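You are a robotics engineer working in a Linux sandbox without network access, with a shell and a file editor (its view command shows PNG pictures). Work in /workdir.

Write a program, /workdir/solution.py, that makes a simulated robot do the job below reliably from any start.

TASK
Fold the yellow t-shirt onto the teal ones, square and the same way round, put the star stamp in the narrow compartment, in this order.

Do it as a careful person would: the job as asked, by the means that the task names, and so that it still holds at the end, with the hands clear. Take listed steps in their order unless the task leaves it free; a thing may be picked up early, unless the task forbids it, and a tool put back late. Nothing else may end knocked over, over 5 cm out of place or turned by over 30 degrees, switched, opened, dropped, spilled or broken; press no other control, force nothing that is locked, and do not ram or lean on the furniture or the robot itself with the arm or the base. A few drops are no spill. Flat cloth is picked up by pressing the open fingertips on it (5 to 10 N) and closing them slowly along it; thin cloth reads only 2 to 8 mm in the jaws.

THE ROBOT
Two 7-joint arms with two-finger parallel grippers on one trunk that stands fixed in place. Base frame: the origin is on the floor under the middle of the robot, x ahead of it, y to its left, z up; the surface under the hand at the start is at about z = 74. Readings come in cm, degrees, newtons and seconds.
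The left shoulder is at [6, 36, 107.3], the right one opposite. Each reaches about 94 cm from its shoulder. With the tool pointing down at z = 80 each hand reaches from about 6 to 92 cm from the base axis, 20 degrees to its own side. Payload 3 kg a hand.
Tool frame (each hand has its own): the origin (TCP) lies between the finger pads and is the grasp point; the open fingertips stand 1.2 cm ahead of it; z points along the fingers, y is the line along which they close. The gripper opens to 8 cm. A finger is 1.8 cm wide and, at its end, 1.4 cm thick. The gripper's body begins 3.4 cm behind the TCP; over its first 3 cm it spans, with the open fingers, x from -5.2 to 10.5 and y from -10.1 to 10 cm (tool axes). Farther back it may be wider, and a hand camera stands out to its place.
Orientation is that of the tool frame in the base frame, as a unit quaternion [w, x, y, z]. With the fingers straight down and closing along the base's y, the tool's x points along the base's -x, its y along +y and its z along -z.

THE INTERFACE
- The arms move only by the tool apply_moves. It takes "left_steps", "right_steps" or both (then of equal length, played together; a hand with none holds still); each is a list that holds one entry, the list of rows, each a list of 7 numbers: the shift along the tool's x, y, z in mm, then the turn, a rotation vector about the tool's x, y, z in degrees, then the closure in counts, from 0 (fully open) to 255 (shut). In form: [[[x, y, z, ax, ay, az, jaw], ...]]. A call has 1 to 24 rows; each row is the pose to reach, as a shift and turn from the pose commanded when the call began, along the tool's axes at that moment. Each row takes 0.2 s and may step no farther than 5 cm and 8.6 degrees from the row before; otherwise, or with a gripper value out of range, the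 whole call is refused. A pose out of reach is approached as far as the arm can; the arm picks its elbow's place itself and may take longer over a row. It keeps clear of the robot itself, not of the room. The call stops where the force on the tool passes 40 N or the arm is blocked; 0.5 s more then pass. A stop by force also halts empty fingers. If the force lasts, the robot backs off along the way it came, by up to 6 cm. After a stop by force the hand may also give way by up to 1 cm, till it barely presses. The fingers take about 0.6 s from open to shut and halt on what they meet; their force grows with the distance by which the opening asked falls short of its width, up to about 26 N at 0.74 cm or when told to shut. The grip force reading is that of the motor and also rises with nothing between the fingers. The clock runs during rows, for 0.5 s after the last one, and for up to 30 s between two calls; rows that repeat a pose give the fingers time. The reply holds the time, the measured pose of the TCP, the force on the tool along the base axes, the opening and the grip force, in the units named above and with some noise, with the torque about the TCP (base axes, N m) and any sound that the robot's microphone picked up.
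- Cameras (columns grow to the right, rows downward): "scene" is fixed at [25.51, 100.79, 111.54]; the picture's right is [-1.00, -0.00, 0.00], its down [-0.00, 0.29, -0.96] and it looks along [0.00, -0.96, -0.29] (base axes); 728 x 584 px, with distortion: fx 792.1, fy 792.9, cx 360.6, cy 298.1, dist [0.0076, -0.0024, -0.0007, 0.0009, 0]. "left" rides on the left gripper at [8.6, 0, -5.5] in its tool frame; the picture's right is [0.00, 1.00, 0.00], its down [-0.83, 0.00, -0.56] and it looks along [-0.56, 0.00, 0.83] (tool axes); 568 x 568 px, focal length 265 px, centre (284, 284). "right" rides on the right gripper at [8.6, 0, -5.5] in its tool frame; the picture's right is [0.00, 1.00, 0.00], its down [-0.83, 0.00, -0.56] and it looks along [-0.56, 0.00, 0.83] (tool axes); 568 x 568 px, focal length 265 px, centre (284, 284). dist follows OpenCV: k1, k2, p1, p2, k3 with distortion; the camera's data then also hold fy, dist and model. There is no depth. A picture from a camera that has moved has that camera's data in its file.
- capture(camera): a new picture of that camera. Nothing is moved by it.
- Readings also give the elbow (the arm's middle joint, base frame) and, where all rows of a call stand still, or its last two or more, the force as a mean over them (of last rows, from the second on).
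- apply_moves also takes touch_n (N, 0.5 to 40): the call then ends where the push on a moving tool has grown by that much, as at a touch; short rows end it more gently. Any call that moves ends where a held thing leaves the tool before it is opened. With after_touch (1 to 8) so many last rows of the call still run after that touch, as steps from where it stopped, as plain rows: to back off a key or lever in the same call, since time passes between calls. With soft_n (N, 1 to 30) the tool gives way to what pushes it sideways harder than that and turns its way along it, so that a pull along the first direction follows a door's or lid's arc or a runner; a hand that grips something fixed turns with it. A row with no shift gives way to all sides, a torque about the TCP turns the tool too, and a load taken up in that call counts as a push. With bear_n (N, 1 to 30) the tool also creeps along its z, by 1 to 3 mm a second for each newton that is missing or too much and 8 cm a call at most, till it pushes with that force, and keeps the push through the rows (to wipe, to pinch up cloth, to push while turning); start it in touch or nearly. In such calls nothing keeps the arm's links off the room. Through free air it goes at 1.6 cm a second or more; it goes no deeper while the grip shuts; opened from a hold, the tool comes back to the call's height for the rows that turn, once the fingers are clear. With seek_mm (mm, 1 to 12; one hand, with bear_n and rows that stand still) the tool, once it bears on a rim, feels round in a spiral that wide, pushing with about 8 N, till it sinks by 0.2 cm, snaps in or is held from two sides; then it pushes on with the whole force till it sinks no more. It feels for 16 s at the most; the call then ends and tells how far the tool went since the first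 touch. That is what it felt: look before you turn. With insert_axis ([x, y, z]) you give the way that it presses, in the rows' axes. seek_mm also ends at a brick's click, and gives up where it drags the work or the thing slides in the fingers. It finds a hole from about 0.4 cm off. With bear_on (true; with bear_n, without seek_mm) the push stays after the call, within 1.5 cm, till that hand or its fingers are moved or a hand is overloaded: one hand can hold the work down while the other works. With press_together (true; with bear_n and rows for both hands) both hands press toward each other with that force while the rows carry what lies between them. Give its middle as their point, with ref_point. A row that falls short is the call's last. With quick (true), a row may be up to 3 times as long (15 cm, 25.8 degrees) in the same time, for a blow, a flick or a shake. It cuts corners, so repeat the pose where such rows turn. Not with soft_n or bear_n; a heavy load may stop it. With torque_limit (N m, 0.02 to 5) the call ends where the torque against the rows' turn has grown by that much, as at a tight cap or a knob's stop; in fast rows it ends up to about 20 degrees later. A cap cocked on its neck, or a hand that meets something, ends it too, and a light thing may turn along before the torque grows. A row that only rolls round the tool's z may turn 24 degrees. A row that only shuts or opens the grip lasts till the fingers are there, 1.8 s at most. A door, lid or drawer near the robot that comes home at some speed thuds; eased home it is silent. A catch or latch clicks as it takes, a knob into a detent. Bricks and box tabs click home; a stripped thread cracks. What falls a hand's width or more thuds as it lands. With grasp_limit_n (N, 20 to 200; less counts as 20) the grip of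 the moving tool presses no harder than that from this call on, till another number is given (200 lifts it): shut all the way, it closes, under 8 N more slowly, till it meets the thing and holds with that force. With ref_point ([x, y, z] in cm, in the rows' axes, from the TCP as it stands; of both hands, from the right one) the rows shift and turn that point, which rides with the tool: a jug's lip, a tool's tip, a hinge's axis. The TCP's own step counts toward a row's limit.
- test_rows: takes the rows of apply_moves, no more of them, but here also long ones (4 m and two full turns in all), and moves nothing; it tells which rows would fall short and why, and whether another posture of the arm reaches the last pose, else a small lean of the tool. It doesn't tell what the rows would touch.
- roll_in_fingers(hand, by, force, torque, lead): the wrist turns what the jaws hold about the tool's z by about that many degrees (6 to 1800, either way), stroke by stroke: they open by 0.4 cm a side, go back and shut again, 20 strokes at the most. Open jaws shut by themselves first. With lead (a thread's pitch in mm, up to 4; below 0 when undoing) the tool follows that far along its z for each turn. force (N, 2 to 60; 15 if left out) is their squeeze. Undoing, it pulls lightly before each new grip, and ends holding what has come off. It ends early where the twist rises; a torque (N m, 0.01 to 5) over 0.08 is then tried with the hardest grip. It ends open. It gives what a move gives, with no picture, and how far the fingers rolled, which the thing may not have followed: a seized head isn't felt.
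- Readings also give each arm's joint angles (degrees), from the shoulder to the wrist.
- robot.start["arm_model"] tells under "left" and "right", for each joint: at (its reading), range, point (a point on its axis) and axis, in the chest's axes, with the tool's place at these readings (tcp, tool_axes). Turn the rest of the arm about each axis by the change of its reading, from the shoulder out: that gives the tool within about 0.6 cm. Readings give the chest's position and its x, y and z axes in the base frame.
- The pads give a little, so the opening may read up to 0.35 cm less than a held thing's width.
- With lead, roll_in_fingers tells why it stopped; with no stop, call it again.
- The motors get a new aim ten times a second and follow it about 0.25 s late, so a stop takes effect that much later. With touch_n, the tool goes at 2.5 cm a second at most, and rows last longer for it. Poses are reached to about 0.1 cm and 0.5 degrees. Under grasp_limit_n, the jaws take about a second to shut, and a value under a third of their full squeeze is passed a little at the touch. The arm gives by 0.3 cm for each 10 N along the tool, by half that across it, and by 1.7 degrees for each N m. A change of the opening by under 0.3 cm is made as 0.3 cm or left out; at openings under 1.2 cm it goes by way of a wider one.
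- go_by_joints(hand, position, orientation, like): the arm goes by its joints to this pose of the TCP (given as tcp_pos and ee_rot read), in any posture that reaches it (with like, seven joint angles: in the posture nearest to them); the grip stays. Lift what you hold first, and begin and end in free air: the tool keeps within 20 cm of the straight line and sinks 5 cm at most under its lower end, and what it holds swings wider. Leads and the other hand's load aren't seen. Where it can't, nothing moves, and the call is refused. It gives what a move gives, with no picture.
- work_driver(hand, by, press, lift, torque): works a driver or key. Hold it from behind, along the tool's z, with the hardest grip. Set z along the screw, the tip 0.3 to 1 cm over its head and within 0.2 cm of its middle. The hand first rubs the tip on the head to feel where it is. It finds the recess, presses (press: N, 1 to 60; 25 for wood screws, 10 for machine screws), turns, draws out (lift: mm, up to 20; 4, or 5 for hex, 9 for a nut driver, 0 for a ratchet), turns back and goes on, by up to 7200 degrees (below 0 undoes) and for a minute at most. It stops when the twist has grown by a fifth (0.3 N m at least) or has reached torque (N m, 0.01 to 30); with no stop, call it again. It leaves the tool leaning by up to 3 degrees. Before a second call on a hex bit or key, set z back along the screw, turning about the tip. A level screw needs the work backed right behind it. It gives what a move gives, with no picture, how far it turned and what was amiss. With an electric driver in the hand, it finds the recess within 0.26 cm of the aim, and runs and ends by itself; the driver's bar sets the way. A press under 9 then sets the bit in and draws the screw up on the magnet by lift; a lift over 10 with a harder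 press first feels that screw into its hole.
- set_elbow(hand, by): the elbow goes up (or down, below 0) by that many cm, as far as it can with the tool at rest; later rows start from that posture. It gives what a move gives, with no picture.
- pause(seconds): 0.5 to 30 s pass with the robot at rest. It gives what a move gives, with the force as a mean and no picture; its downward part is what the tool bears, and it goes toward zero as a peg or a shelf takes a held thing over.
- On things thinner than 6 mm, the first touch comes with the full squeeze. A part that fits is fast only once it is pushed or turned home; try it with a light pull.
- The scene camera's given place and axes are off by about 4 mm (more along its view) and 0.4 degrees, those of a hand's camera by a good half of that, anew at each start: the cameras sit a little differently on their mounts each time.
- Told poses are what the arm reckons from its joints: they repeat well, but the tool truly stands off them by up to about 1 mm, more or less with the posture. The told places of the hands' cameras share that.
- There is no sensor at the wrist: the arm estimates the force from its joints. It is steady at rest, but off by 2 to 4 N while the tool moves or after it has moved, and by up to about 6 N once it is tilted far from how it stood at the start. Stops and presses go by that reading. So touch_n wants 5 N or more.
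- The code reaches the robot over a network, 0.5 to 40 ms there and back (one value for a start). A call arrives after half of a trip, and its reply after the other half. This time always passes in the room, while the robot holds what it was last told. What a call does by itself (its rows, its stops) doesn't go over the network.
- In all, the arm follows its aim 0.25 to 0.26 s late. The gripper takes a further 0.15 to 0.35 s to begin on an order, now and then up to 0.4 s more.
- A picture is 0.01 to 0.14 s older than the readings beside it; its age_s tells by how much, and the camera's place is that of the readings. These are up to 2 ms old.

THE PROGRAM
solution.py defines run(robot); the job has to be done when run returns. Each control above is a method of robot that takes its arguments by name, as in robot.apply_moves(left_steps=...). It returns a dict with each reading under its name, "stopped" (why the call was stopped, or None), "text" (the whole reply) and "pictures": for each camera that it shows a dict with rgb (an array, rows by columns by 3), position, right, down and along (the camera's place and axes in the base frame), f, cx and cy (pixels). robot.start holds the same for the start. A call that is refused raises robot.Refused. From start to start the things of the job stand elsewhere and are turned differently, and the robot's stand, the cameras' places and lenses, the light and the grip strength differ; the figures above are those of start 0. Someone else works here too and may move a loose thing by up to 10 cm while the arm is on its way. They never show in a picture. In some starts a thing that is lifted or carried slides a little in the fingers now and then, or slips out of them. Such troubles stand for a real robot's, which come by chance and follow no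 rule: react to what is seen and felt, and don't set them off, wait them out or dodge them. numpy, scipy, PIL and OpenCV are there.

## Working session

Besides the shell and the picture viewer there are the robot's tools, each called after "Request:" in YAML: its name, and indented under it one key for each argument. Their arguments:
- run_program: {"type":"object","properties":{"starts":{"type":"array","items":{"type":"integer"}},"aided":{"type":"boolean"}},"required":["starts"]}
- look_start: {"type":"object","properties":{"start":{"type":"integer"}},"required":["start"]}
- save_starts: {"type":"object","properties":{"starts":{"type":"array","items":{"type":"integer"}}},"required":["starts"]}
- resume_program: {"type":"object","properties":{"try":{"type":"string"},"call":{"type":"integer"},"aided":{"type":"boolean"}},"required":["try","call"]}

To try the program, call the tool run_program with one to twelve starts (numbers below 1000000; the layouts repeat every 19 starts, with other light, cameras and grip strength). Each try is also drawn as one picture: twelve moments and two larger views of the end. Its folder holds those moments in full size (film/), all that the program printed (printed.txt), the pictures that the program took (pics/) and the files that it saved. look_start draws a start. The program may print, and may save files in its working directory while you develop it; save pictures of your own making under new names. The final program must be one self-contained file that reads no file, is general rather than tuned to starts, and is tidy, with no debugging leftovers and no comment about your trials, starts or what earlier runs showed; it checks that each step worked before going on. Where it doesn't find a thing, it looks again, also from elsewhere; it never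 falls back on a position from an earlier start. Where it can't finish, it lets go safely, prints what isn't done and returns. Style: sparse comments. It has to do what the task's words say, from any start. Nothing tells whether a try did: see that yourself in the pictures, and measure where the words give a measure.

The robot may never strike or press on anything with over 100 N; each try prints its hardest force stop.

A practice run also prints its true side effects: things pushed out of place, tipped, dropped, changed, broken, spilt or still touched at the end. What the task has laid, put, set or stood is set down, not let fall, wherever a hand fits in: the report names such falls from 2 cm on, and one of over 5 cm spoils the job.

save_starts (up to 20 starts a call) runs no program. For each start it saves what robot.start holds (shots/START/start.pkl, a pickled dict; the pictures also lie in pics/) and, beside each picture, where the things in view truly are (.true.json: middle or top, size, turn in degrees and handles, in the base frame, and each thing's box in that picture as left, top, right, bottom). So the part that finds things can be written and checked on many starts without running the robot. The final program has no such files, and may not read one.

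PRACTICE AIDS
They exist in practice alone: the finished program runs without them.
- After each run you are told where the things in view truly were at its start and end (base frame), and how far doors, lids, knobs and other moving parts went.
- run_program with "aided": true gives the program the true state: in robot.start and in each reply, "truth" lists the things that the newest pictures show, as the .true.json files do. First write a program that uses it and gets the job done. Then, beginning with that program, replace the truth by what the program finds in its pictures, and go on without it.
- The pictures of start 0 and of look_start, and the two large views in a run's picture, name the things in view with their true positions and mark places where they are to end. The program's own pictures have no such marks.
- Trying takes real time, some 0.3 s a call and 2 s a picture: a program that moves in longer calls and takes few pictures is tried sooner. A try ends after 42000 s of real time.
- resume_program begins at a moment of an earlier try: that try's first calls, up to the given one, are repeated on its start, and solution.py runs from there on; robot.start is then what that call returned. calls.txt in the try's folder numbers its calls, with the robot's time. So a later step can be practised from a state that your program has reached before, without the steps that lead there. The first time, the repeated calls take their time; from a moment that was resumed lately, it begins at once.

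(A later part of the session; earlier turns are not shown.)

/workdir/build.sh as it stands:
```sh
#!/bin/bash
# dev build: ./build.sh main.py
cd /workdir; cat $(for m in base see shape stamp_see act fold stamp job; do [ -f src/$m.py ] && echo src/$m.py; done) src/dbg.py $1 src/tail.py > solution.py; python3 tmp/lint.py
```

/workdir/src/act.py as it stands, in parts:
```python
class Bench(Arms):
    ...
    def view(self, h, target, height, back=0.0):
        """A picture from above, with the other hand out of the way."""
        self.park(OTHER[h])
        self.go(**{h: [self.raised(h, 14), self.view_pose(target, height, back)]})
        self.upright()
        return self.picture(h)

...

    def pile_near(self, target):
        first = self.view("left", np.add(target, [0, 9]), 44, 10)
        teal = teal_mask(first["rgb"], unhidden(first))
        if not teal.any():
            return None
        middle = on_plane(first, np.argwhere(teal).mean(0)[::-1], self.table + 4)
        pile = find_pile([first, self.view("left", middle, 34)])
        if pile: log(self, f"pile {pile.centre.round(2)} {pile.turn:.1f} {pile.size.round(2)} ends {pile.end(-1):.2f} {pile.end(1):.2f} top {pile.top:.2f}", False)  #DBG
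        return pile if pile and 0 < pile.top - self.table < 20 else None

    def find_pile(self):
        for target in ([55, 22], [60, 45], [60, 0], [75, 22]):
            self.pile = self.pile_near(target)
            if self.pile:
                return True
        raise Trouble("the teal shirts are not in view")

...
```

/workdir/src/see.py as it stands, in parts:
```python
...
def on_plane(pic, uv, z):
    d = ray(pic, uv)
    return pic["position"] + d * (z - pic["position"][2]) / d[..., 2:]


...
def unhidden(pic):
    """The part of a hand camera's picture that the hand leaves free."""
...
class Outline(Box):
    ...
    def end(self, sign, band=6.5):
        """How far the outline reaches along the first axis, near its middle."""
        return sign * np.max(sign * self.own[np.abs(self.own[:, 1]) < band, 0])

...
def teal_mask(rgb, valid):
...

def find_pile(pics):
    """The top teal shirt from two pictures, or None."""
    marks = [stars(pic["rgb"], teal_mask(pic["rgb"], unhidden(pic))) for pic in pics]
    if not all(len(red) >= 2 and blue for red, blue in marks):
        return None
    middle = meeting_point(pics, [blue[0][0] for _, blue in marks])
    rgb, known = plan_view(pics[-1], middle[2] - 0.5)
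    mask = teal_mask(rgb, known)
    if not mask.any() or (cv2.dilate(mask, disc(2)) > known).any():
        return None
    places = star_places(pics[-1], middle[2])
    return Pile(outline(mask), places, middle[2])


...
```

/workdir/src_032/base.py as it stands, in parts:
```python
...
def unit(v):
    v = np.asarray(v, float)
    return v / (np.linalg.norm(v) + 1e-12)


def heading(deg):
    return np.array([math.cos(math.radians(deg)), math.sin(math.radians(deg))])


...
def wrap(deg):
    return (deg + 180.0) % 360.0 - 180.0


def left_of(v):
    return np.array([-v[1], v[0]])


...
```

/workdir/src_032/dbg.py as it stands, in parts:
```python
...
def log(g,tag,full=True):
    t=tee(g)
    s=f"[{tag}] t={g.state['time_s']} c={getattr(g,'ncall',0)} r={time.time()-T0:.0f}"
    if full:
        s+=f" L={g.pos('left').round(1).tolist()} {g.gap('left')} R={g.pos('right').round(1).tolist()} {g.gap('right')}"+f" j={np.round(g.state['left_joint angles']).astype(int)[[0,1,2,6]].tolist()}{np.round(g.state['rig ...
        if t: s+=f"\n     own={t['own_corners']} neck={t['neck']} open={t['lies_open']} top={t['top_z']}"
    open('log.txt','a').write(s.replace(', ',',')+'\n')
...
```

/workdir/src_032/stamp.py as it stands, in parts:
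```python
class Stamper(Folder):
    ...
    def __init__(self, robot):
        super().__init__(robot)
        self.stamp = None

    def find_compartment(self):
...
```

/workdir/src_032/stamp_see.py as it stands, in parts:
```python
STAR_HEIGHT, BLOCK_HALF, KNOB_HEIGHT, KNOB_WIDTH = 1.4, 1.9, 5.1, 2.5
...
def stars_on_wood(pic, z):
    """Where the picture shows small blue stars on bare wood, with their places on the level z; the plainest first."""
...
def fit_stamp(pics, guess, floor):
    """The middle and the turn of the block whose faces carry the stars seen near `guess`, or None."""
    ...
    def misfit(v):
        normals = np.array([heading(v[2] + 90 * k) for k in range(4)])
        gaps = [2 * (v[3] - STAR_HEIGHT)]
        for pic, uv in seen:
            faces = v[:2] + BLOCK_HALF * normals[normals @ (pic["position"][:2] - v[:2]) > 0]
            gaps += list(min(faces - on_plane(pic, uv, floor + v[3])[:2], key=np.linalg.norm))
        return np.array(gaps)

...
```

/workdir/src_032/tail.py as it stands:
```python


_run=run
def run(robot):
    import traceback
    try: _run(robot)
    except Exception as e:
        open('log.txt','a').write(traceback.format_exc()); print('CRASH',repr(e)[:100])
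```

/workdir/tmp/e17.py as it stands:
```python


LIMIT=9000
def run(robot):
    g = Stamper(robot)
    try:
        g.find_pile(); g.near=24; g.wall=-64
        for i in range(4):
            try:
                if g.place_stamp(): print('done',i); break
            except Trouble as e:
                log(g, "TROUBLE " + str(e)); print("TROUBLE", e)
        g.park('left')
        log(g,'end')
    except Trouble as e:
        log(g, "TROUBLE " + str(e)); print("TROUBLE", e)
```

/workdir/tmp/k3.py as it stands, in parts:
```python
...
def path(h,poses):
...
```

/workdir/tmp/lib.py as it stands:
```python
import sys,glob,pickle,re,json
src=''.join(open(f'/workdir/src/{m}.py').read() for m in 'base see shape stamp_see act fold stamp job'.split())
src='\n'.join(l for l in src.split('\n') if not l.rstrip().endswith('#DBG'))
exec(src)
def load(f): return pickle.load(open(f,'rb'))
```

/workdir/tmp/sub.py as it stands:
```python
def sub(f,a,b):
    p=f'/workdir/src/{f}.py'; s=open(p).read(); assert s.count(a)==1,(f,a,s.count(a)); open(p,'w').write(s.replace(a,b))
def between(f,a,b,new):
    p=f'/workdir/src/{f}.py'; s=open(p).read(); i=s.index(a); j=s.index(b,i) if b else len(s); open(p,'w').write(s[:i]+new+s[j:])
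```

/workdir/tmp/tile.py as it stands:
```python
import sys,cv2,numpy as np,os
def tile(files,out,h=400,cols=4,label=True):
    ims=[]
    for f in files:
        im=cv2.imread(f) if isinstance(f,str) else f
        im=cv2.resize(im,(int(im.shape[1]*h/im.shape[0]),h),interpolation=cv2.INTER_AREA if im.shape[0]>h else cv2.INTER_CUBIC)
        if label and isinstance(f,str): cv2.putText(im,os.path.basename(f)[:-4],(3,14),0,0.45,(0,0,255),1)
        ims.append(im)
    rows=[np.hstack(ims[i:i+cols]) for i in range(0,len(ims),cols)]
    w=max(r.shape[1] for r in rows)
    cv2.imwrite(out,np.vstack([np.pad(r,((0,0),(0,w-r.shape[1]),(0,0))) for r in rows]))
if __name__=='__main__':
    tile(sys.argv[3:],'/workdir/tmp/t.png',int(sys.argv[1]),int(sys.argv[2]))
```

Request:
run_program:
  starts: [100,101,102,103,104,105,106,107,108,109,110,111]
  aided: true

```text
start 100: the program ran to its end; ended at 44 s after 28 calls; force stops 0; side effects: none; picture: runs/033_start100/film.png
truly, at the start (base frame, cm): yellow t-shirt middle [59.7, -41.5, 76.2], its own corners (two of the hem, then the upper outer ends) [[54.3, -42.7, 74.3], [60.2, -41.0, 74.2], [61.6, -48.3, 74.1], [57.8, -29.4, 74.2]], the middle of its top edge [64.9, -39.0, 74.2], 22% lying open; star stamp middle [34.2, 44.0, 77.1], turned -90.0 degrees; narrow compartment top [34.5, 18.4, 74.5], turned -72.0 degrees; folded teal t-shirt middle [49.7, 23.2, 77.6], turned -71.0 degrees; folded teal t-shirt middle [50.4, 23.7, 75.5], turned -72.0 degrees; shirt tray middle [46.7, 22.4, 74.8], turned -72.0 degrees
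truly, at the end (base frame, cm): yellow t-shirt middle [59.7, -41.5, 76.2], its own corners (two of the hem, then the upper outer ends) [[54.3, -42.7, 74.3], [60.2, -41.0, 74.2], [61.6, -48.3, 74.1], [57.8, -29.4, 74.2]], the middle of its top edge [64.9, -39.0, 74.2], 22% lying open; star stamp middle [34.4, 18.3, 77.6], turned -77.0 degrees; narrow compartment top [34.5, 18.4, 74.5], turned -72.0 degrees; towel middle [58.4, 69.0, 76.4], its own corners [[53.9, 81.5, 74.1], [63.9, 70.8, 74.1], [46.9, 60.8, 74.5], [61.0, 80.0, 76.7]], 16% lying open; folded teal t-shirt middle [49.7, 23.2, 77.6], turned -71.0 degrees; folded teal t-shirt middle [50.4, 23.7, 75.5], turned -72.0 degrees; shirt tray middle [46.7, 22.4, 74.8], turned -72.0 degrees
done 1

start 101: the program ran to its end; ended at 43 s after 27 calls; force stops 0; side effects: none; picture: runs/033_start101/film.png
truly, at the start (base frame, cm): yellow t-shirt middle [76.5, -55.8, 76.2], its own corners (two of the hem, then the upper outer ends) [[71.6, -58.4, 74.3], [76.8, -55.2, 74.2], [80.1, -61.8, 74.1], [71.4, -44.6, 74.2]], the middle of its top edge [80.8, -52.0, 74.2], 22% lying open; star stamp middle [43.2, 34.9, 77.1], turned -103.0 degrees; narrow compartment top [42.9, 12.6, 74.5], turned -87.0 degrees; folded teal t-shirt middle [58.8, 13.4, 77.6], turned -86.0 degrees; folded teal t-shirt middle [59.7, 13.8, 75.5], turned -87.0 degrees; shirt tray middle [55.7, 13.4, 74.8], turned -87.0 degrees
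truly, at the end (base frame, cm): yellow t-shirt middle [76.5, -55.8, 76.2], its own corners (two of the hem, then the upper outer ends) [[71.6, -58.4, 74.3], [76.8, -55.2, 74.2], [80.1, -61.8, 74.1], [71.4, -44.6, 74.2]], the middle of its top edge [80.8, -52.0, 74.2], 22% lying open; star stamp middle [43.2, 12.5, 77.6], turned -94.0 degrees; narrow compartment top [42.9, 12.6, 74.5], turned -87.0 degrees; folded teal t-shirt middle [58.8, 13.4, 77.6], turned -86.0 degrees; folded teal t-shirt middle [59.7, 13.8, 75.5], turned -87.0 degrees; shirt tray middle [55.7, 13.4, 74.8], turned -87.0 degrees
done 1

start 102: the program ran to its end; ended at 74 s after 47 calls; force stops 0; side effects: none; picture: runs/033_start102/film.png
truly, at the start (base frame, cm): yellow t-shirt middle [61.3, -54.9, 76.2], its own corners (two of the hem, then the upper outer ends) [[56.4, -57.5, 74.3], [61.7, -54.3, 74.2], [64.9, -60.9, 74.1], [56.4, -43.6, 74.2]], the middle of its top edge [65.7, -51.1, 74.2], 22% lying open; star stamp middle [36.7, 34.8, 77.1], turned -88.0 degrees; narrow compartment top [35.9, 18.7, 74.5], turned -91.0 degrees; folded teal t-shirt middle [51.9, 18.1, 77.6], turned -91.0 degrees; folded teal t-shirt middle [52.5, 18.1, 75.5], turned -92.0 degrees; shirt tray middle [48.8, 18.4, 74.8], turned -91.0 degrees
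truly, at the end (base frame, cm): yellow t-shirt middle [61.3, -54.9, 76.2], its own corners (two of the hem, then the upper outer ends) [[56.4, -57.5, 74.3], [61.7, -54.3, 74.2], [64.9, -60.9, 74.1], [56.4, -43.6, 74.2]], the middle of its top edge [65.7, -51.1, 74.2], 22% lying open; star stamp middle [35.7, 19.1, 77.6], turned -89.0 degrees; narrow compartment top [35.9, 18.7, 74.5], turned -91.0 degrees; folded teal t-shirt middle [51.9, 18.1, 77.6], turned -91.0 degrees; folded teal t-shirt middle [52.5, 18.1, 75.5], turned -92.0 degrees; shirt tray middle [48.8, 18.4, 74.8], turned -91.0 degrees
TROUBLE stopped in row 11 (left hand): the held thing left the tool; the commanded pose is now the measured one
done 2

start 103: the program ran to its end; ended at 48 s after 28 calls; force stops 0; side effects: none; picture: runs/033_start103/film.png
truly, at the start (base frame, cm): yellow t-shirt middle [73.7, -53.7, 76.2], its own corners (two of the hem, then the upper outer ends) [[68.2, -54.4, 74.3], [74.2, -53.3, 74.2], [74.9, -60.6, 74.1], [73.0, -41.4, 74.2]], the middle of its top edge [79.1, -51.7, 74.2], 22% lying open; star stamp middle [37.1, 40.2, 77.1], turned -66.0 degrees; narrow compartment top [39.1, 17.7, 74.5], turned -97.0 degrees; folded teal t-shirt middle [54.9, 15.6, 77.6], turned -97.0 degrees; folded teal t-shirt middle [55.6, 15.1, 75.5], turned -98.0 degrees; shirt tray middle [51.9, 16.1, 74.8], turned -97.0 degrees
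truly, at the end (base frame, cm): yellow t-shirt middle [73.7, -53.7, 76.2], its own corners (two of the hem, then the upper outer ends) [[68.2, -54.4, 74.3], [74.2, -53.3, 74.2], [74.9, -60.6, 74.1], [73.0, -41.4, 74.2]], the middle of its top edge [79.1, -51.7, 74.2], 22% lying open; star stamp middle [39.4, 17.7, 77.6], turned -101.0 degrees; narrow compartment top [39.1, 17.7, 74.5], turned -97.0 degrees; towel middle [63.4, 64.0, 76.4], its own corners [[58.9, 76.5, 74.1], [68.9, 65.8, 74.1], [51.9, 55.8, 74.5], [66.0, 75.0, 76.7]], 16% lying open; folded teal t-shirt middle [54.9, 15.6, 77.6], turned -97.0 degrees; folded teal t-shirt middle [55.6, 15.1, 75.5], turned -98.0 degrees; shirt tray middle [51.9, 16.1, 74.8], turned -97.0 degrees
done 1

start 104: the program ran to its end; ended at 43 s after 27 calls; force stops 0; side effects: none; picture: runs/033_start104/film.png
truly, at the start (base frame, cm): yellow t-shirt middle [70.1, -44.8, 76.2], its own corners (two of the hem, then the upper outer ends) [[64.7, -46.2, 74.3], [70.6, -44.3, 74.2], [72.2, -51.5, 74.1], [67.9, -32.7, 74.2]], the middle of its top edge [75.2, -42.2, 74.2], 22% lying open; star stamp middle [49.4, 49.5, 77.1], turned -113.0 degrees; narrow compartment top [46.4, 31.1, 74.5], turned -95.0 degrees; folded teal t-shirt middle [62.3, 29.6, 77.6], turned -94.0 degrees; folded teal t-shirt middle [63.0, 29.3, 75.5], turned -95.0 degrees; shirt tray middle [59.3, 30.1, 74.8], turned -95.0 degrees
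truly, at the end (base frame, cm): yellow t-shirt middle [70.1, -44.8, 76.2], its own corners (two of the hem, then the upper outer ends) [[64.7, -46.2, 74.3], [70.6, -44.3, 74.2], [72.2, -51.5, 74.1], [67.9, -32.7, 74.2]], the middle of its top edge [75.2, -42.2, 74.2], 22% lying open; star stamp middle [46.4, 31.3, 77.6], turned -93.0 degrees; narrow compartment top [46.4, 31.1, 74.5], turned -95.0 degrees; folded teal t-shirt middle [62.3, 29.6, 77.6], turned -94.0 degrees; folded teal t-shirt middle [63.0, 29.3, 75.5], turned -95.0 degrees; shirt tray middle [59.3, 30.1, 74.8], turned -95.0 degrees
done 1

start 105: the program ran to its end; ended at 79 s after 48 calls; force stops 0; side effects: none; picture: runs/033_start105/film.png
truly, at the start (base frame, cm): yellow t-shirt middle [71.7, -38.8, 76.2], its own corners (two of the hem, then the upper outer ends) [[66.7, -41.3, 74.3], [72.1, -38.2, 74.2], [75.2, -44.9, 74.1], [66.9, -27.5, 74.2]], the middle of its top edge [76.2, -35.2, 74.2], 22% lying open; star stamp middle [46.4, 48.9, 77.1], turned -97.0 degrees; narrow compartment top [47.4, 30.1, 74.5], turned -94.0 degrees; folded teal t-shirt middle [63.2, 28.7, 77.6], turned -94.0 degrees; folded teal t-shirt middle [63.9, 28.4, 75.5], turned -95.0 degrees; shirt tray middle [60.2, 29.1, 74.8], turned -94.0 degrees
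truly, at the end (base frame, cm): yellow t-shirt middle [71.7, -38.8, 76.2], its own corners (two of the hem, then the upper outer ends) [[66.7, -41.3, 74.3], [72.1, -38.2, 74.2], [75.2, -44.9, 74.1], [66.9, -27.5, 74.2]], the middle of its top edge [76.2, -35.2, 74.2], 22% lying open; star stamp middle [46.4, 48.9, 77.1], turned -97.0 degrees; narrow compartment top [47.4, 30.1, 74.5], turned -94.0 degrees; folded teal t-shirt middle [63.2, 28.7, 77.6], turned -94.0 degrees; folded teal t-shirt middle [63.9, 28.4, 75.5], turned -95.0 degrees; shirt tray middle [60.2, 29.1, 74.8], turned -94.0 degrees; towel middle [73.4, 74.0, 76.4], its own corners [[68.9, 86.5, 74.1], [79.0, 75.8, 74.1], [61.9, 65.8, 74.5], [76.0, 84.9, 76.7]], 16% lying open
TROUBLE the stamp has been moved
TROUBLE the stamp has been moved
TROUBLE the stamp has been moved
TROUBLE the stamp has been moved

start 106: the program ran to its end; ended at 48 s after 28 calls; force stops 0; side effects: none; picture: runs/033_start106/film.png
truly, at the start (base frame, cm): yellow t-shirt middle [61.3, -60.6, 76.2], its own corners (two of the hem, then the upper outer ends) [[55.7, -61.2, 74.3], [61.8, -60.2, 74.2], [62.4, -67.5, 74.1], [60.7, -48.3, 74.2]], the middle of its top edge [66.7, -58.7, 74.2], 22% lying open; star stamp middle [36.2, 35.3, 77.1], turned -61.0 degrees; narrow compartment top [32.9, 16.9, 74.5], turned -98.0 degrees; folded teal t-shirt middle [48.6, 14.5, 77.6], turned -97.0 degrees; folded teal t-shirt middle [49.3, 13.9, 75.5], turned -99.0 degrees; shirt tray middle [45.6, 15.1, 74.8], turned -98.0 degrees
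truly, at the end (base frame, cm): yellow t-shirt middle [61.3, -60.6, 76.2], its own corners (two of the hem, then the upper outer ends) [[55.7, -61.2, 74.3], [61.8, -60.2, 74.2], [62.4, -67.5, 74.1], [60.7, -48.3, 74.2]], the middle of its top edge [66.7, -58.7, 74.2], 22% lying open; star stamp middle [32.9, 16.7, 77.6], turned -99.0 degrees; narrow compartment top [32.9, 16.9, 74.5], turned -98.0 degrees; towel middle [58.4, 59.0, 76.4], its own corners [[53.9, 71.5, 74.1], [63.9, 60.8, 74.1], [46.9, 50.8, 74.5], [61.0, 70.0, 76.7]], 16% lying open; folded teal t-shirt middle [48.6, 14.5, 77.6], turned -97.0 degrees; folded teal t-shirt middle [49.3, 13.9, 75.5], turned -99.0 degrees; shirt tray middle [45.6, 15.1, 74.8], turned -98.0 degrees
done 1

start 107: the program ran to its end; ended at 44 s after 28 calls; force stops 0; side effects: none; picture: runs/033_start107/film.png
truly, at the start (base frame, cm): yellow t-shirt middle [65.5, -46.5, 76.2], its own corners (two of the hem, then the upper outer ends) [[61.1, -49.9, 74.3], [65.8, -45.9, 74.2], [70.0, -51.9, 74.1], [58.8, -36.2, 74.2]], the middle of its top edge [69.2, -42.2, 74.2], 22% lying open; star stamp middle [42.0, 47.0, 77.1], turned -90.0 degrees; narrow compartment top [44.4, 27.7, 74.5], turned -95.0 degrees; folded teal t-shirt middle [60.2, 26.2, 77.6], turned -94.0 degrees; folded teal t-shirt middle [60.9, 25.8, 75.5], turned -95.0 degrees; shirt tray middle [57.2, 26.6, 74.8], turned -95.0 degrees
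truly, at the end (base frame, cm): yellow t-shirt middle [65.5, -46.5, 76.2], its own corners (two of the hem, then the upper outer ends) [[61.1, -49.9, 74.3], [65.8, -45.9, 74.2], [70.0, -51.9, 74.1], [58.8, -36.2, 74.2]], the middle of its top edge [69.2, -42.2, 74.2], 22% lying open; star stamp middle [44.3, 27.7, 77.6], turned -96.0 degrees; narrow compartment top [44.4, 27.7, 74.5], turned -95.0 degrees; folded teal t-shirt middle [60.2, 26.2, 77.6], turned -94.0 degrees; folded teal t-shirt middle [60.9, 25.8, 75.5], turned -95.0 degrees; shirt tray middle [57.2, 26.6, 74.8], turned -95.0 degrees
done 1

start 108: the program ran to its end; ended at 45 s after 27 calls; force stops 0; side effects: none; picture: runs/033_start108/film.png
truly, at the start (base frame, cm): yellow t-shirt middle [72.5, -49.8, 76.2], its own corners (two of the hem, then the upper outer ends) [[67.3, -52.0, 74.3], [72.9, -49.2, 74.2], [75.5, -56.1, 74.1], [68.4, -38.2, 74.2]], the middle of its top edge [77.2, -46.4, 74.2], 22% lying open; star stamp middle [43.5, 47.0, 77.1], turned -113.0 degrees; narrow compartment top [41.7, 21.8, 74.5], turned -94.0 degrees; folded teal t-shirt middle [57.5, 20.4, 77.6], turned -94.0 degrees; folded teal t-shirt middle [58.2, 20.1, 75.5], turned -95.0 degrees; shirt tray middle [54.5, 20.8, 74.8], turned -94.0 degrees
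truly, at the end (base frame, cm): yellow t-shirt middle [72.5, -49.8, 76.2], its own corners (two of the hem, then the upper outer ends) [[67.3, -52.0, 74.3], [72.9, -49.2, 74.2], [75.5, -56.1, 74.1], [68.4, -38.2, 74.2]], the middle of its top edge [77.2, -46.4, 74.2], 22% lying open; star stamp middle [41.6, 21.7, 77.6], turned -93.0 degrees; narrow compartment top [41.7, 21.8, 74.5], turned -94.0 degrees; towel middle [68.4, 69.0, 76.4], its own corners [[63.9, 81.5, 74.1], [73.9, 70.8, 74.1], [56.9, 60.8, 74.5], [71.0, 80.0, 76.7]], 16% lying open; folded teal t-shirt middle [57.5, 20.4, 77.6], turned -94.0 degrees; folded teal t-shirt middle [58.2, 20.1, 75.5], turned -95.0 degrees; shirt tray middle [54.5, 20.8, 74.8], turned -94.0 degrees
done 1

start 109: the program ran to its end; ended at 44 s after 27 calls; force stops 0; side effects: none; picture: runs/033_start109/film.png
truly, at the start (base frame, cm): yellow t-shirt middle [66.4, -48.1, 76.2], its own corners (two of the hem, then the upper outer ends) [[61.5, -50.8, 74.3], [66.7, -47.5, 74.2], [70.1, -54.0, 74.1], [61.2, -36.9, 74.2]], the middle of its top edge [70.7, -44.3, 74.2], 22% lying open; star stamp middle [44.0, 51.3, 77.1], turned -98.0 degrees; narrow compartment top [42.3, 30.7, 74.5], turned -99.0 degrees; folded teal t-shirt middle [58.0, 28.1, 77.6], turned -98.0 degrees; folded teal t-shirt middle [58.6, 27.4, 75.5], turned -99.0 degrees; shirt tray middle [55.0, 28.7, 74.8], turned -99.0 degrees
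truly, at the end (base frame, cm): yellow t-shirt middle [66.4, -48.1, 76.2], its own corners (two of the hem, then the upper outer ends) [[61.5, -50.8, 74.3], [66.7, -47.5, 74.2], [70.1, -54.0, 74.1], [61.2, -36.9, 74.2]], the middle of its top edge [70.7, -44.3, 74.2], 22% lying open; star stamp middle [42.5, 30.6, 77.6], turned -98.0 degrees; narrow compartment top [42.3, 30.7, 74.5], turned -99.0 degrees; folded teal t-shirt middle [58.0, 28.1, 77.6], turned -98.0 degrees; folded teal t-shirt middle [58.6, 27.4, 75.5], turned -99.0 degrees; shirt tray middle [55.0, 28.7, 74.8], turned -99.0 degrees; towel middle [68.3, 74.0, 76.4], its own corners [[63.9, 86.5, 74.1], [73.9, 75.8, 74.1], [56.9, 65.8, 74.5], [71.0, 85.0, 76.7]], 16% lying open
done 1

start 110: the program ran to its end; ended at 44 s after 27 calls; force stops 0; side effects: none; picture: runs/033_start110/film.png
truly, at the start (base frame, cm): yellow t-shirt middle [72.7, -46.4, 76.2], its own corners (two of the hem, then the upper outer ends) [[67.1, -46.6, 74.3], [73.3, -46.0, 74.2], [73.4, -53.4, 74.1], [73.0, -34.1, 74.2]], the middle of its top edge [78.3, -44.9, 74.2], 22% lying open; star stamp middle [36.8, 44.3, 77.1], turned -115.0 degrees; narrow compartment top [38.8, 18.8, 74.5], turned -76.0 degrees; folded teal t-shirt middle [54.3, 22.3, 77.6], turned -76.0 degrees; folded teal t-shirt middle [55.0, 23.1, 75.5], turned -77.0 degrees; shirt tray middle [51.2, 21.8, 74.8], turned -76.0 degrees
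truly, at the end (base frame, cm): yellow t-shirt middle [72.7, -46.4, 76.2], its own corners (two of the hem, then the upper outer ends) [[67.1, -46.6, 74.3], [73.3, -46.0, 74.2], [73.4, -53.4, 74.1], [73.0, -34.1, 74.2]], the middle of its top edge [78.3, -44.9, 74.2], 22% lying open; star stamp middle [38.4, 18.6, 77.6], turned -80.0 degrees; narrow compartment top [38.8, 18.8, 74.5], turned -76.0 degrees; towel middle [63.4, 69.0, 76.4], its own corners [[58.9, 81.5, 74.1], [68.9, 70.8, 74.1], [51.9, 60.8, 74.5], [66.0, 80.0, 76.7]], 16% lying open; folded teal t-shirt middle [54.3, 22.3, 77.6], turned -76.0 degrees; folded teal t-shirt middle [55.0, 23.1, 75.5], turned -77.0 degrees; shirt tray middle [51.2, 21.8, 74.8], turned -76.0 degrees
done 1

start 111: the program ran to its end; ended at 43 s after 27 calls; force stops 0; side effects: none; picture: runs/033_start111/film.png
truly, at the start (base frame, cm): yellow t-shirt middle [80.6, -44.7, 76.2], its own corners (two of the hem, then the upper outer ends) [[76.0, -47.7, 74.3], [81.0, -44.0, 74.2], [84.8, -50.3, 74.1], [74.5, -34.0, 74.2]], the middle of its top edge [84.6, -40.5, 74.2], 22% lying open; star stamp middle [47.4, 41.6, 77.1], turned -106.0 degrees; narrow compartment top [47.4, 17.1, 74.5], turned -84.0 degrees; folded teal t-shirt middle [63.2, 18.7, 77.6], turned -83.0 degrees; folded teal t-shirt middle [64.1, 19.4, 75.5], turned -84.0 degrees; shirt tray middle [60.1, 18.6, 74.8], turned -84.0 degrees
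truly, at the end (base frame, cm): yellow t-shirt middle [80.6, -44.7, 76.2], its own corners (two of the hem, then the upper outer ends) [[76.0, -47.7, 74.3], [81.0, -44.0, 74.2], [84.8, -50.3, 74.1], [74.5, -34.0, 74.2]], the middle of its top edge [84.6, -40.5, 74.2], 22% lying open; star stamp middle [47.2, 17.1, 77.6], turned -85.0 degrees; narrow compartment top [47.4, 17.1, 74.5], turned -84.0 degrees; folded teal t-shirt middle [63.2, 18.7, 77.6], turned -83.0 degrees; folded teal t-shirt middle [64.1, 19.4, 75.5], turned -84.0 degrees; shirt tray middle [60.1, 18.6, 74.8], turned -84.0 degrees
done 1
```

```bash
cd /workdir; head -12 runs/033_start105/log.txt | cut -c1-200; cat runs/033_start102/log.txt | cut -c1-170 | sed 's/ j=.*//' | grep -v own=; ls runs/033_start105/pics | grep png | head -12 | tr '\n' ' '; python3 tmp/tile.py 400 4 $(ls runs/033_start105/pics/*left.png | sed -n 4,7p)
```

```text
[pile [62.76 28.72] -3.0 [21.7  18.29] ends -11.08 11.76 top 76.22] t=5.8 c=5 r=7
   compartment [47.24 30.12] -4.0 contrast 17.5
   stamp fit [47.75 49.97 40.21  1.46] n=2 worst=0.15
[stamp err [1.35 1.07] -42.8 tilt 0 z 77.1] t=14.4 c=12 r=18
[comp err [-0.16  0.02] 0.0 local [-0.87 19.84]] t=14.4 c=12 r=18
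[hover [array([-1.81,-3.02]),array([18.77,22.78])] want [-1.45 -1.23]] t=22.5 c=16 r=25 L=[47.8,50.0,82.6] 8.01 R=[60.0,-45.9,96.0] 8.01 j=[0,12,-17,15][-2,8,-8,-12]
     own=[[66.7,-41.3,74.3],[72.1,-38.2,74.2],[75.2,-44.9,74.1],[66.9,-27.5,74.2]] neck=[76.2,-35.2,74.2] open=0.22 top=80.5
[TROUBLE the stamp has been moved] t=22.5 c=16 r=25 L=[47.8,50.0,82.6] 8.01 R=[60.0,-45.9,96.0] 8.01 j=[0,12,-17,15][-2,8,-8,-12]
     own=[[66.7,-41.3,74.3],[72.1,-38.2,74.2],[75.2,-44.9,74.1],[66.9,-27.5,74.2]] neck=[76.2,-35.2,74.2] open=0.22 top=80.5
   compartment [47.23 30.02] -4.0 contrast 17.7
   stamp fit [47.74 50.07 40.53  1.47] n=2 worst=0.18
[stamp err [1.34 1.17] -42.5 tilt 0 z 77.1] t=32.0 c=22 r=36
[pile [51.53 18.28] -0.1 [20.92 17.67] ends -10.73 11.32 top 78.32] t=7.0 c=5 r=8
   compartment [36.01 19.01] -1.1 contrast 15.9
   stamp fit [36.73 34.75 -1.6   1.44] n=2 worst=0.10
[stamp err [ 0.03 -0.05] -3.6 tilt 0 z 77.1] t=16.4 c=12 r=19
[comp err [0.11 0.31] -0.1 local [ 0.41 15.75]] t=16.4 c=12 r=19
[hover [array([-1.66, 0.07])] want [-1.9   0.05]] t=23.3 c=16 r=25 L=[36.6,34.7,82.6] 7.99 R=[60.0,-46.0,96.1] 7.99
[gripped] t=27.8 c=18 r=30 L=[36.8,34.7,79.1] 2.42 R=[60.0,-46.0,96.0] 7.99
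[STOP stopped in row 11 (left hand): the held thing left the tool; the commanded pose is now the measured one] t=30.8 c=19 r=35
[TROUBLE stopped in row 11 (left hand): the held thing left the tool; the commanded pose is now the measured one] t=30.8 c=19 r=35 L=[36.0,19.1,82.1] 0.0 R=[60.0,-46.0,96
   compartment [36.01 18.81] -1.1 contrast 26.6
   stamp fit [36.81 19.94  4.37  1.46] n=3 worst=0.26
[stamp err [ 0.21 -0.26] -2.6 tilt 0 z 77.6] t=48.2 c=32 r=55
[comp err [0.11 0.11] -0.1 local [0.78 1.14]] t=48.2 c=32 r=55
[hover [array([-1.87, 0.01])] want [-1.89 -0.14]] t=53.3 c=35 r=60 L=[36.8,20.0,83.1] 7.95 R=[60.0,-46.0,96.0] 7.99
[gripped] t=57.4 c=37 r=64 L=[36.9,19.9,79.6] 2.45 R=[60.0,-46.0,96.0] 7.99
[carried] t=58.7 c=38 r=65 L=[36.0,18.9,82.0] 2.45 R=[60.0,-46.0,96.0] 7.99
[set down 0.04 f=[0.5,-0.2,-1.8]] t=62.1 c=40 r=70 L=[36.1,18.8,79.6] 2.45 R=[60.0,-46.0,96.0] 7.99
   compartment [36.01 18.91] -1.1 contrast 21.1
[stars in compartment [[-0.2,1.9]]] t=70.0 c=46 r=79 L=[36.2,29.3,88.0] 7.97 R=[60.0,-46.0,96.0] 7.99
[end] t=73.6 c=47 r=81 L=[60.0,46.1,96.0] 7.97 R=[60.0,-46.0,96.0] 7.99
000_left.png 000_right.png 000_scene.png 003_left.png 006_left.png 008_left.png 009_scene.png 011_left.png 014_left.png 019_left.png 021_left.png 024_left.png 
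```

View /workdir/tmp/t.png

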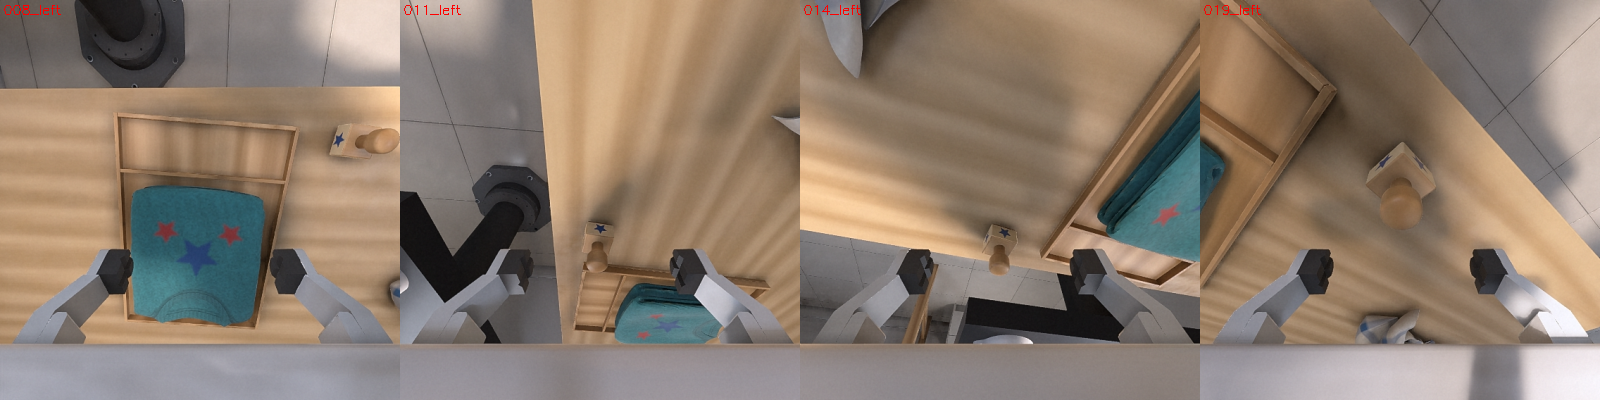

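```bash
cd /workdir; cat runs/033_start105/pics/011_left.json; echo; python3 - <<'EOF'
import glob,json,re,collections
c=collections.Counter()
for f in glob.glob('/workdir/runs/*/pics/000_*.json'):
    if 'true' in f: continue
    j=json.load(open(f)); c[(f.split('_')[-1],tuple(sorted(j)))]+=1
for k,v in c.items(): print(k,v)
fs=set()
for d in sorted(glob.glob('/workdir/runs/03[023]*')):
    L=open(d+'/log.txt').read(); m=re.search(r'\[pile \[.*?\] \S+ \[(.*?)\] ends.*top (\S+)\]',L); j=json.load(open(d+'/pics/000_left.json'))
    s=re.search(r'stamp fit \[(.*?)\]',L); e=re.search(r'stamp err (\[.*?\] \S+)',L)
    print(d.split('start')[1],m[1],m[2],j['f'],j['cx'],j['cy'],s and s[1].split()[-1],e and e[1])
EOF
```

```text
{"position": [45.33, 67.76, 93.41], "right": [0.9964, 0.0845, -0.0053], "down": [0.0729, -0.8255, 0.5596], "along": [0.0428, -0.558, -0.8288], "f": 264.6, "cx": 284.0, "cy": 284.0, "age_s": 0.085}
('left.json', ('age_s', 'along', 'cx', 'cy', 'down', 'f', 'position', 'right')) 103
('scene.json', ('age_s', 'along', 'cx', 'cy', 'dist', 'down', 'f', 'fy', 'model', 'position', 'right')) 103
('right.json', ('age_s', 'along', 'cx', 'cy', 'down', 'f', 'position', 'right')) 103
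69 21.18 17.87 77.37 264.6 284.0 284.0 None None
70 20.97 17.67 77.26 264.6 284.0 284.0 None None
71 21.52 18.18 77.28 264.6 284.0 284.0 1.39 [0.05 0.16] 3.8
72 20.72 17.46 77.66 264.6 284.0 284.0 None None
73 20.76 17.47 77.78 264.6 284.0 284.0 None None
74 20.64 17.43 77.92 264.6 284.0 284.0 None None
75 22.41 18.91 75.65 264.6 284.0 284.0 1.37 [0.19 0.14] 6.4
76 20.65 17.4  77.76 264.6 284.0 284.0 1.33 [0.17 0.31] 1.0
77 21.01 17.7  77.20 264.6 284.0 284.0 1.29 [0.23 0.2 ] 3.5
78 20.68 17.47 77.62 264.6 284.0 284.0 None None
79 20.54 17.29 78.40 264.6 284.0 284.0 1.43 [-0.16 -0.18] -4.4
80 20.67 17.43 77.94 264.6 284.0 284.0 None None
81 20.84 17.55 77.50 264.6 284.0 284.0 1.39 [0.09 0.08] 4.7
82 20.55 17.31 77.84 264.6 284.0 284.0 1.37 [ 0.16 -0.12] -1.4
83 20.87 17.61 77.61 264.6 284.0 284.0 1.37 [-0.01  0.1 ] 5.9
84 21.17 17.85 77.27 264.6 284.0 284.0 None None
85 20.99 17.65 77.66 264.6 284.0 284.0 None None
86 20.86 17.64 77.60 264.6 284.0 284.0 1.35 [0.17 0.08] 3.5
87 20.53 17.38 78.46 264.6 284.0 284.0 None None
88 21.1  17.79 77.64 264.6 284.0 284.0 None None
89 20.82 17.57 77.68 264.6 284.0 284.0 1.34 [0.16 0.16] 1.5
90 20.6  17.35 77.51 264.6 284.0 284.0 1.34 [0.23 0.24] -1.3
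91 21.14 17.86 77.37 264.6 284.0 284.0 None None
92 20.85 17.59 77.91 264.6 284.0 284.0 None None
100 20.99 17.71 77.33 264.6 284.0 284.0 1.35 [0.15 0.27] 4.5
101 20.76 17.5  77.56 264.6 284.0 284.0 1.39 [-0.03  0.04] 6.8
102 20.92 17.67 78.32 264.6 284.0 284.0 1.44 [ 0.03 -0.05] -3.6
103 20.64 17.42 78.07 264.6 284.0 284.0 1.42 [ 0.03 -0.06] 4.6
104 21.11 17.78 77.62 264.6 284.0 284.0 1.38 [ 0.04 -0.03] -1.9
105 21.7  18.29 76.22 264.6 284.0 284.0 1.46 [1.35 1.07] -42.8
106 20.72 17.48 77.59 264.6 284.0 284.0 1.38 [-0.03  0.18] 1.0
107 21.1  17.72 77.67 264.6 284.0 284.0 1.4 [ 0.05 -0.06] 1.8
108 20.81 17.55 77.93 264.6 284.0 284.0 1.38 [0.02 0.18] -0.7
109 20.77 17.49 77.93 264.6 284.0 284.0 1.39 [0.01 0.03] -0.9
110 20.87 17.59 77.71 264.6 284.0 284.0 1.31 [0.27 0.03] 3.0
111 20.92 17.57 77.83 264.6 284.0 284.0 1.32 [0.23 0.03] 2.7
```

```bash
cd /workdir; cat >> tmp/lib.py <<'EOF'
def picf(f): return {**{a:np.array(v) if isinstance(v,list) else v for a,v in json.load(open(f[:-4]+'.json')).items()},'rgb':cv2.imread(f)[:,:,::-1].copy()}
def truths(k):
    T=json.load(open(glob.glob(f'/workdir/shots/{k%19}/pics/*scene.true.json')[0])); return T if isinstance(T,list) else T['things']
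EOF
cat > tmp/p1.py <<'EOF'
exec(open('/workdir/tmp/lib.py').read())
for st in (105,100,102,110):
    s=[t for t in truths(st) if 'stamp' in t['name']][0]; c=np.array(s['centre'][:2])
    fs=sorted(glob.glob(f'/workdir/runs/033_start{st}/pics/*left.png'))[4:7]
    for f in fs:
        p=picf(f)
        for uv,pl in stars_on_wood(p,75.4):
            if np.linalg.norm(pl[:2]-c)<5:
                faces=c+1.9*np.array([heading(s['yaw']+90*k) for k in range(4)]); e=min(pl[:2]-faces,key=np.linalg.norm); v=unit(c-p['position'][:2])
                print(st,f[-12:],uv.round(),'radial %.2f lateral %.2f'%(e@v,e@left_of(v)))
EOF
python3 tmp/p1.py
```

```text
105 011_left.png [284. 324.] radial -0.44 lateral 0.04
105 014_left.png [290. 330.] radial -0.49 lateral 0.14
105 019_left.png [261. 230.] radial -0.22 lateral 0.11
100 011_left.png [283. 345.] radial -0.44 lateral -0.10
100 014_left.png [315. 328.] radial -0.42 lateral -0.18
100 019_left.png [280. 262.] radial -0.16 lateral -0.08
102 011_left.png [275. 326.] radial 0.20 lateral 0.24
102 014_left.png [282. 338.] radial 0.12 lateral 0.06
102 019_left.png [284. 265.] radial 0.27 lateral 0.09
110 011_left.png [272. 340.] radial -0.34 lateral -0.05
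110 014_left.png [283. 347.] radial -0.44 lateral 0.12
110 014_left.png [310. 345.] radial -0.44 lateral 0.08
110 018_left.png [285. 247.] radial -0.29 lateral -0.01
```

```bash
cd /workdir; python3 - <<'EOF'
import sys; sys.path.insert(0,'/workdir/tmp')
from sub import *
sub('stamp_see','''            faces = v[:2] + BLOCK_HALF * normals[normals @ (pic["position"][:2] - v[:2]) > 0]
''','''            facing = normals @ unit(pic["position"][:2] - v[:2])
            alone = sum(other is pic for other, _ in seen) == 1
            faces = v[:2] + BLOCK_HALF * normals[facing > (facing.max() - 0.3 if alone else 0)]
''')
sub('stamp','''                if fit:
                    self.stamp''','''                if fit and (self.stamp is None or len(pics) > 2):
                    self.stamp''')
between('act','    def pile_near(','    def find_pile(','''    def pile_near(self, target):
        """The pile, from two pictures taken side by side, so that the camera's own tilt does not tell on its height."""
        for _ in range(3):
            first = self.view("left", target, 34)
            teal = teal_mask(first["rgb"], unhidden(first))
            if not teal.any():
                return None
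            middle = on_plane(first, np.argwhere(teal).mean(0)[::-1], self.table + 4)[:2]
            if np.linalg.norm(middle - target) < 3:
                break
            target = middle
        pile = find_pile([self.view("left", np.add(target, [0, 11]), 34), first])
        if pile: log(self, f"pile {pile.centre.round(2)} {pile.turn:.1f} {pile.size.round(2)} ends {pile.end(-1):.2f} {pile.end(1):.2f} top {pile.top:.2f}", False)  #DBG
        return pile if pile and 0 < pile.top - self.table < 20 else None

''')
EOF
cat > tmp/p2.py <<'EOF'
exec(open('/workdir/tmp/lib.py').read())
for st in range(100,112):
    s=[t for t in truths(st) if 'stamp' in t['name']][0]; c=np.array(s['centre'][:2])
    fs=sorted(glob.glob(f'/workdir/runs/033_start{st}/pics/*left.png'))[4:6]
    fit=fit_stamp([picf(f) for f in fs],c,74)
    print(st,fit and ((fit[0]-c).round(2),round(wrap(4*(fit[1]-s['yaw']))/4,1)))
EOF
python3 tmp/p2.py; ./build.sh tmp/e17.py
```

```text
100 (array([0.15, 0.27]), np.float64(4.5))
101 (array([-0.03,  0.04]), np.float64(6.8))
102 (array([ 0.03, -0.05]), np.float64(-3.6))
103 (array([ 0.03, -0.06]), np.float64(4.6))
104 (array([ 0.04, -0.03]), np.float64(-1.9))
105 (array([0.25, 0.14]), np.float64(1.4))
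106 (array([-0.03,  0.18]), np.float64(1.0))
107 (array([ 0.05, -0.06]), np.float64(1.8))
108 (array([0.02, 0.18]), np.float64(-0.7))
109 (array([0.01, 0.03]), np.float64(-0.9))
110 (array([0.27, 0.03]), np.float64(3.0))
111 (array([0.23, 0.03]), np.float64(2.7))
```

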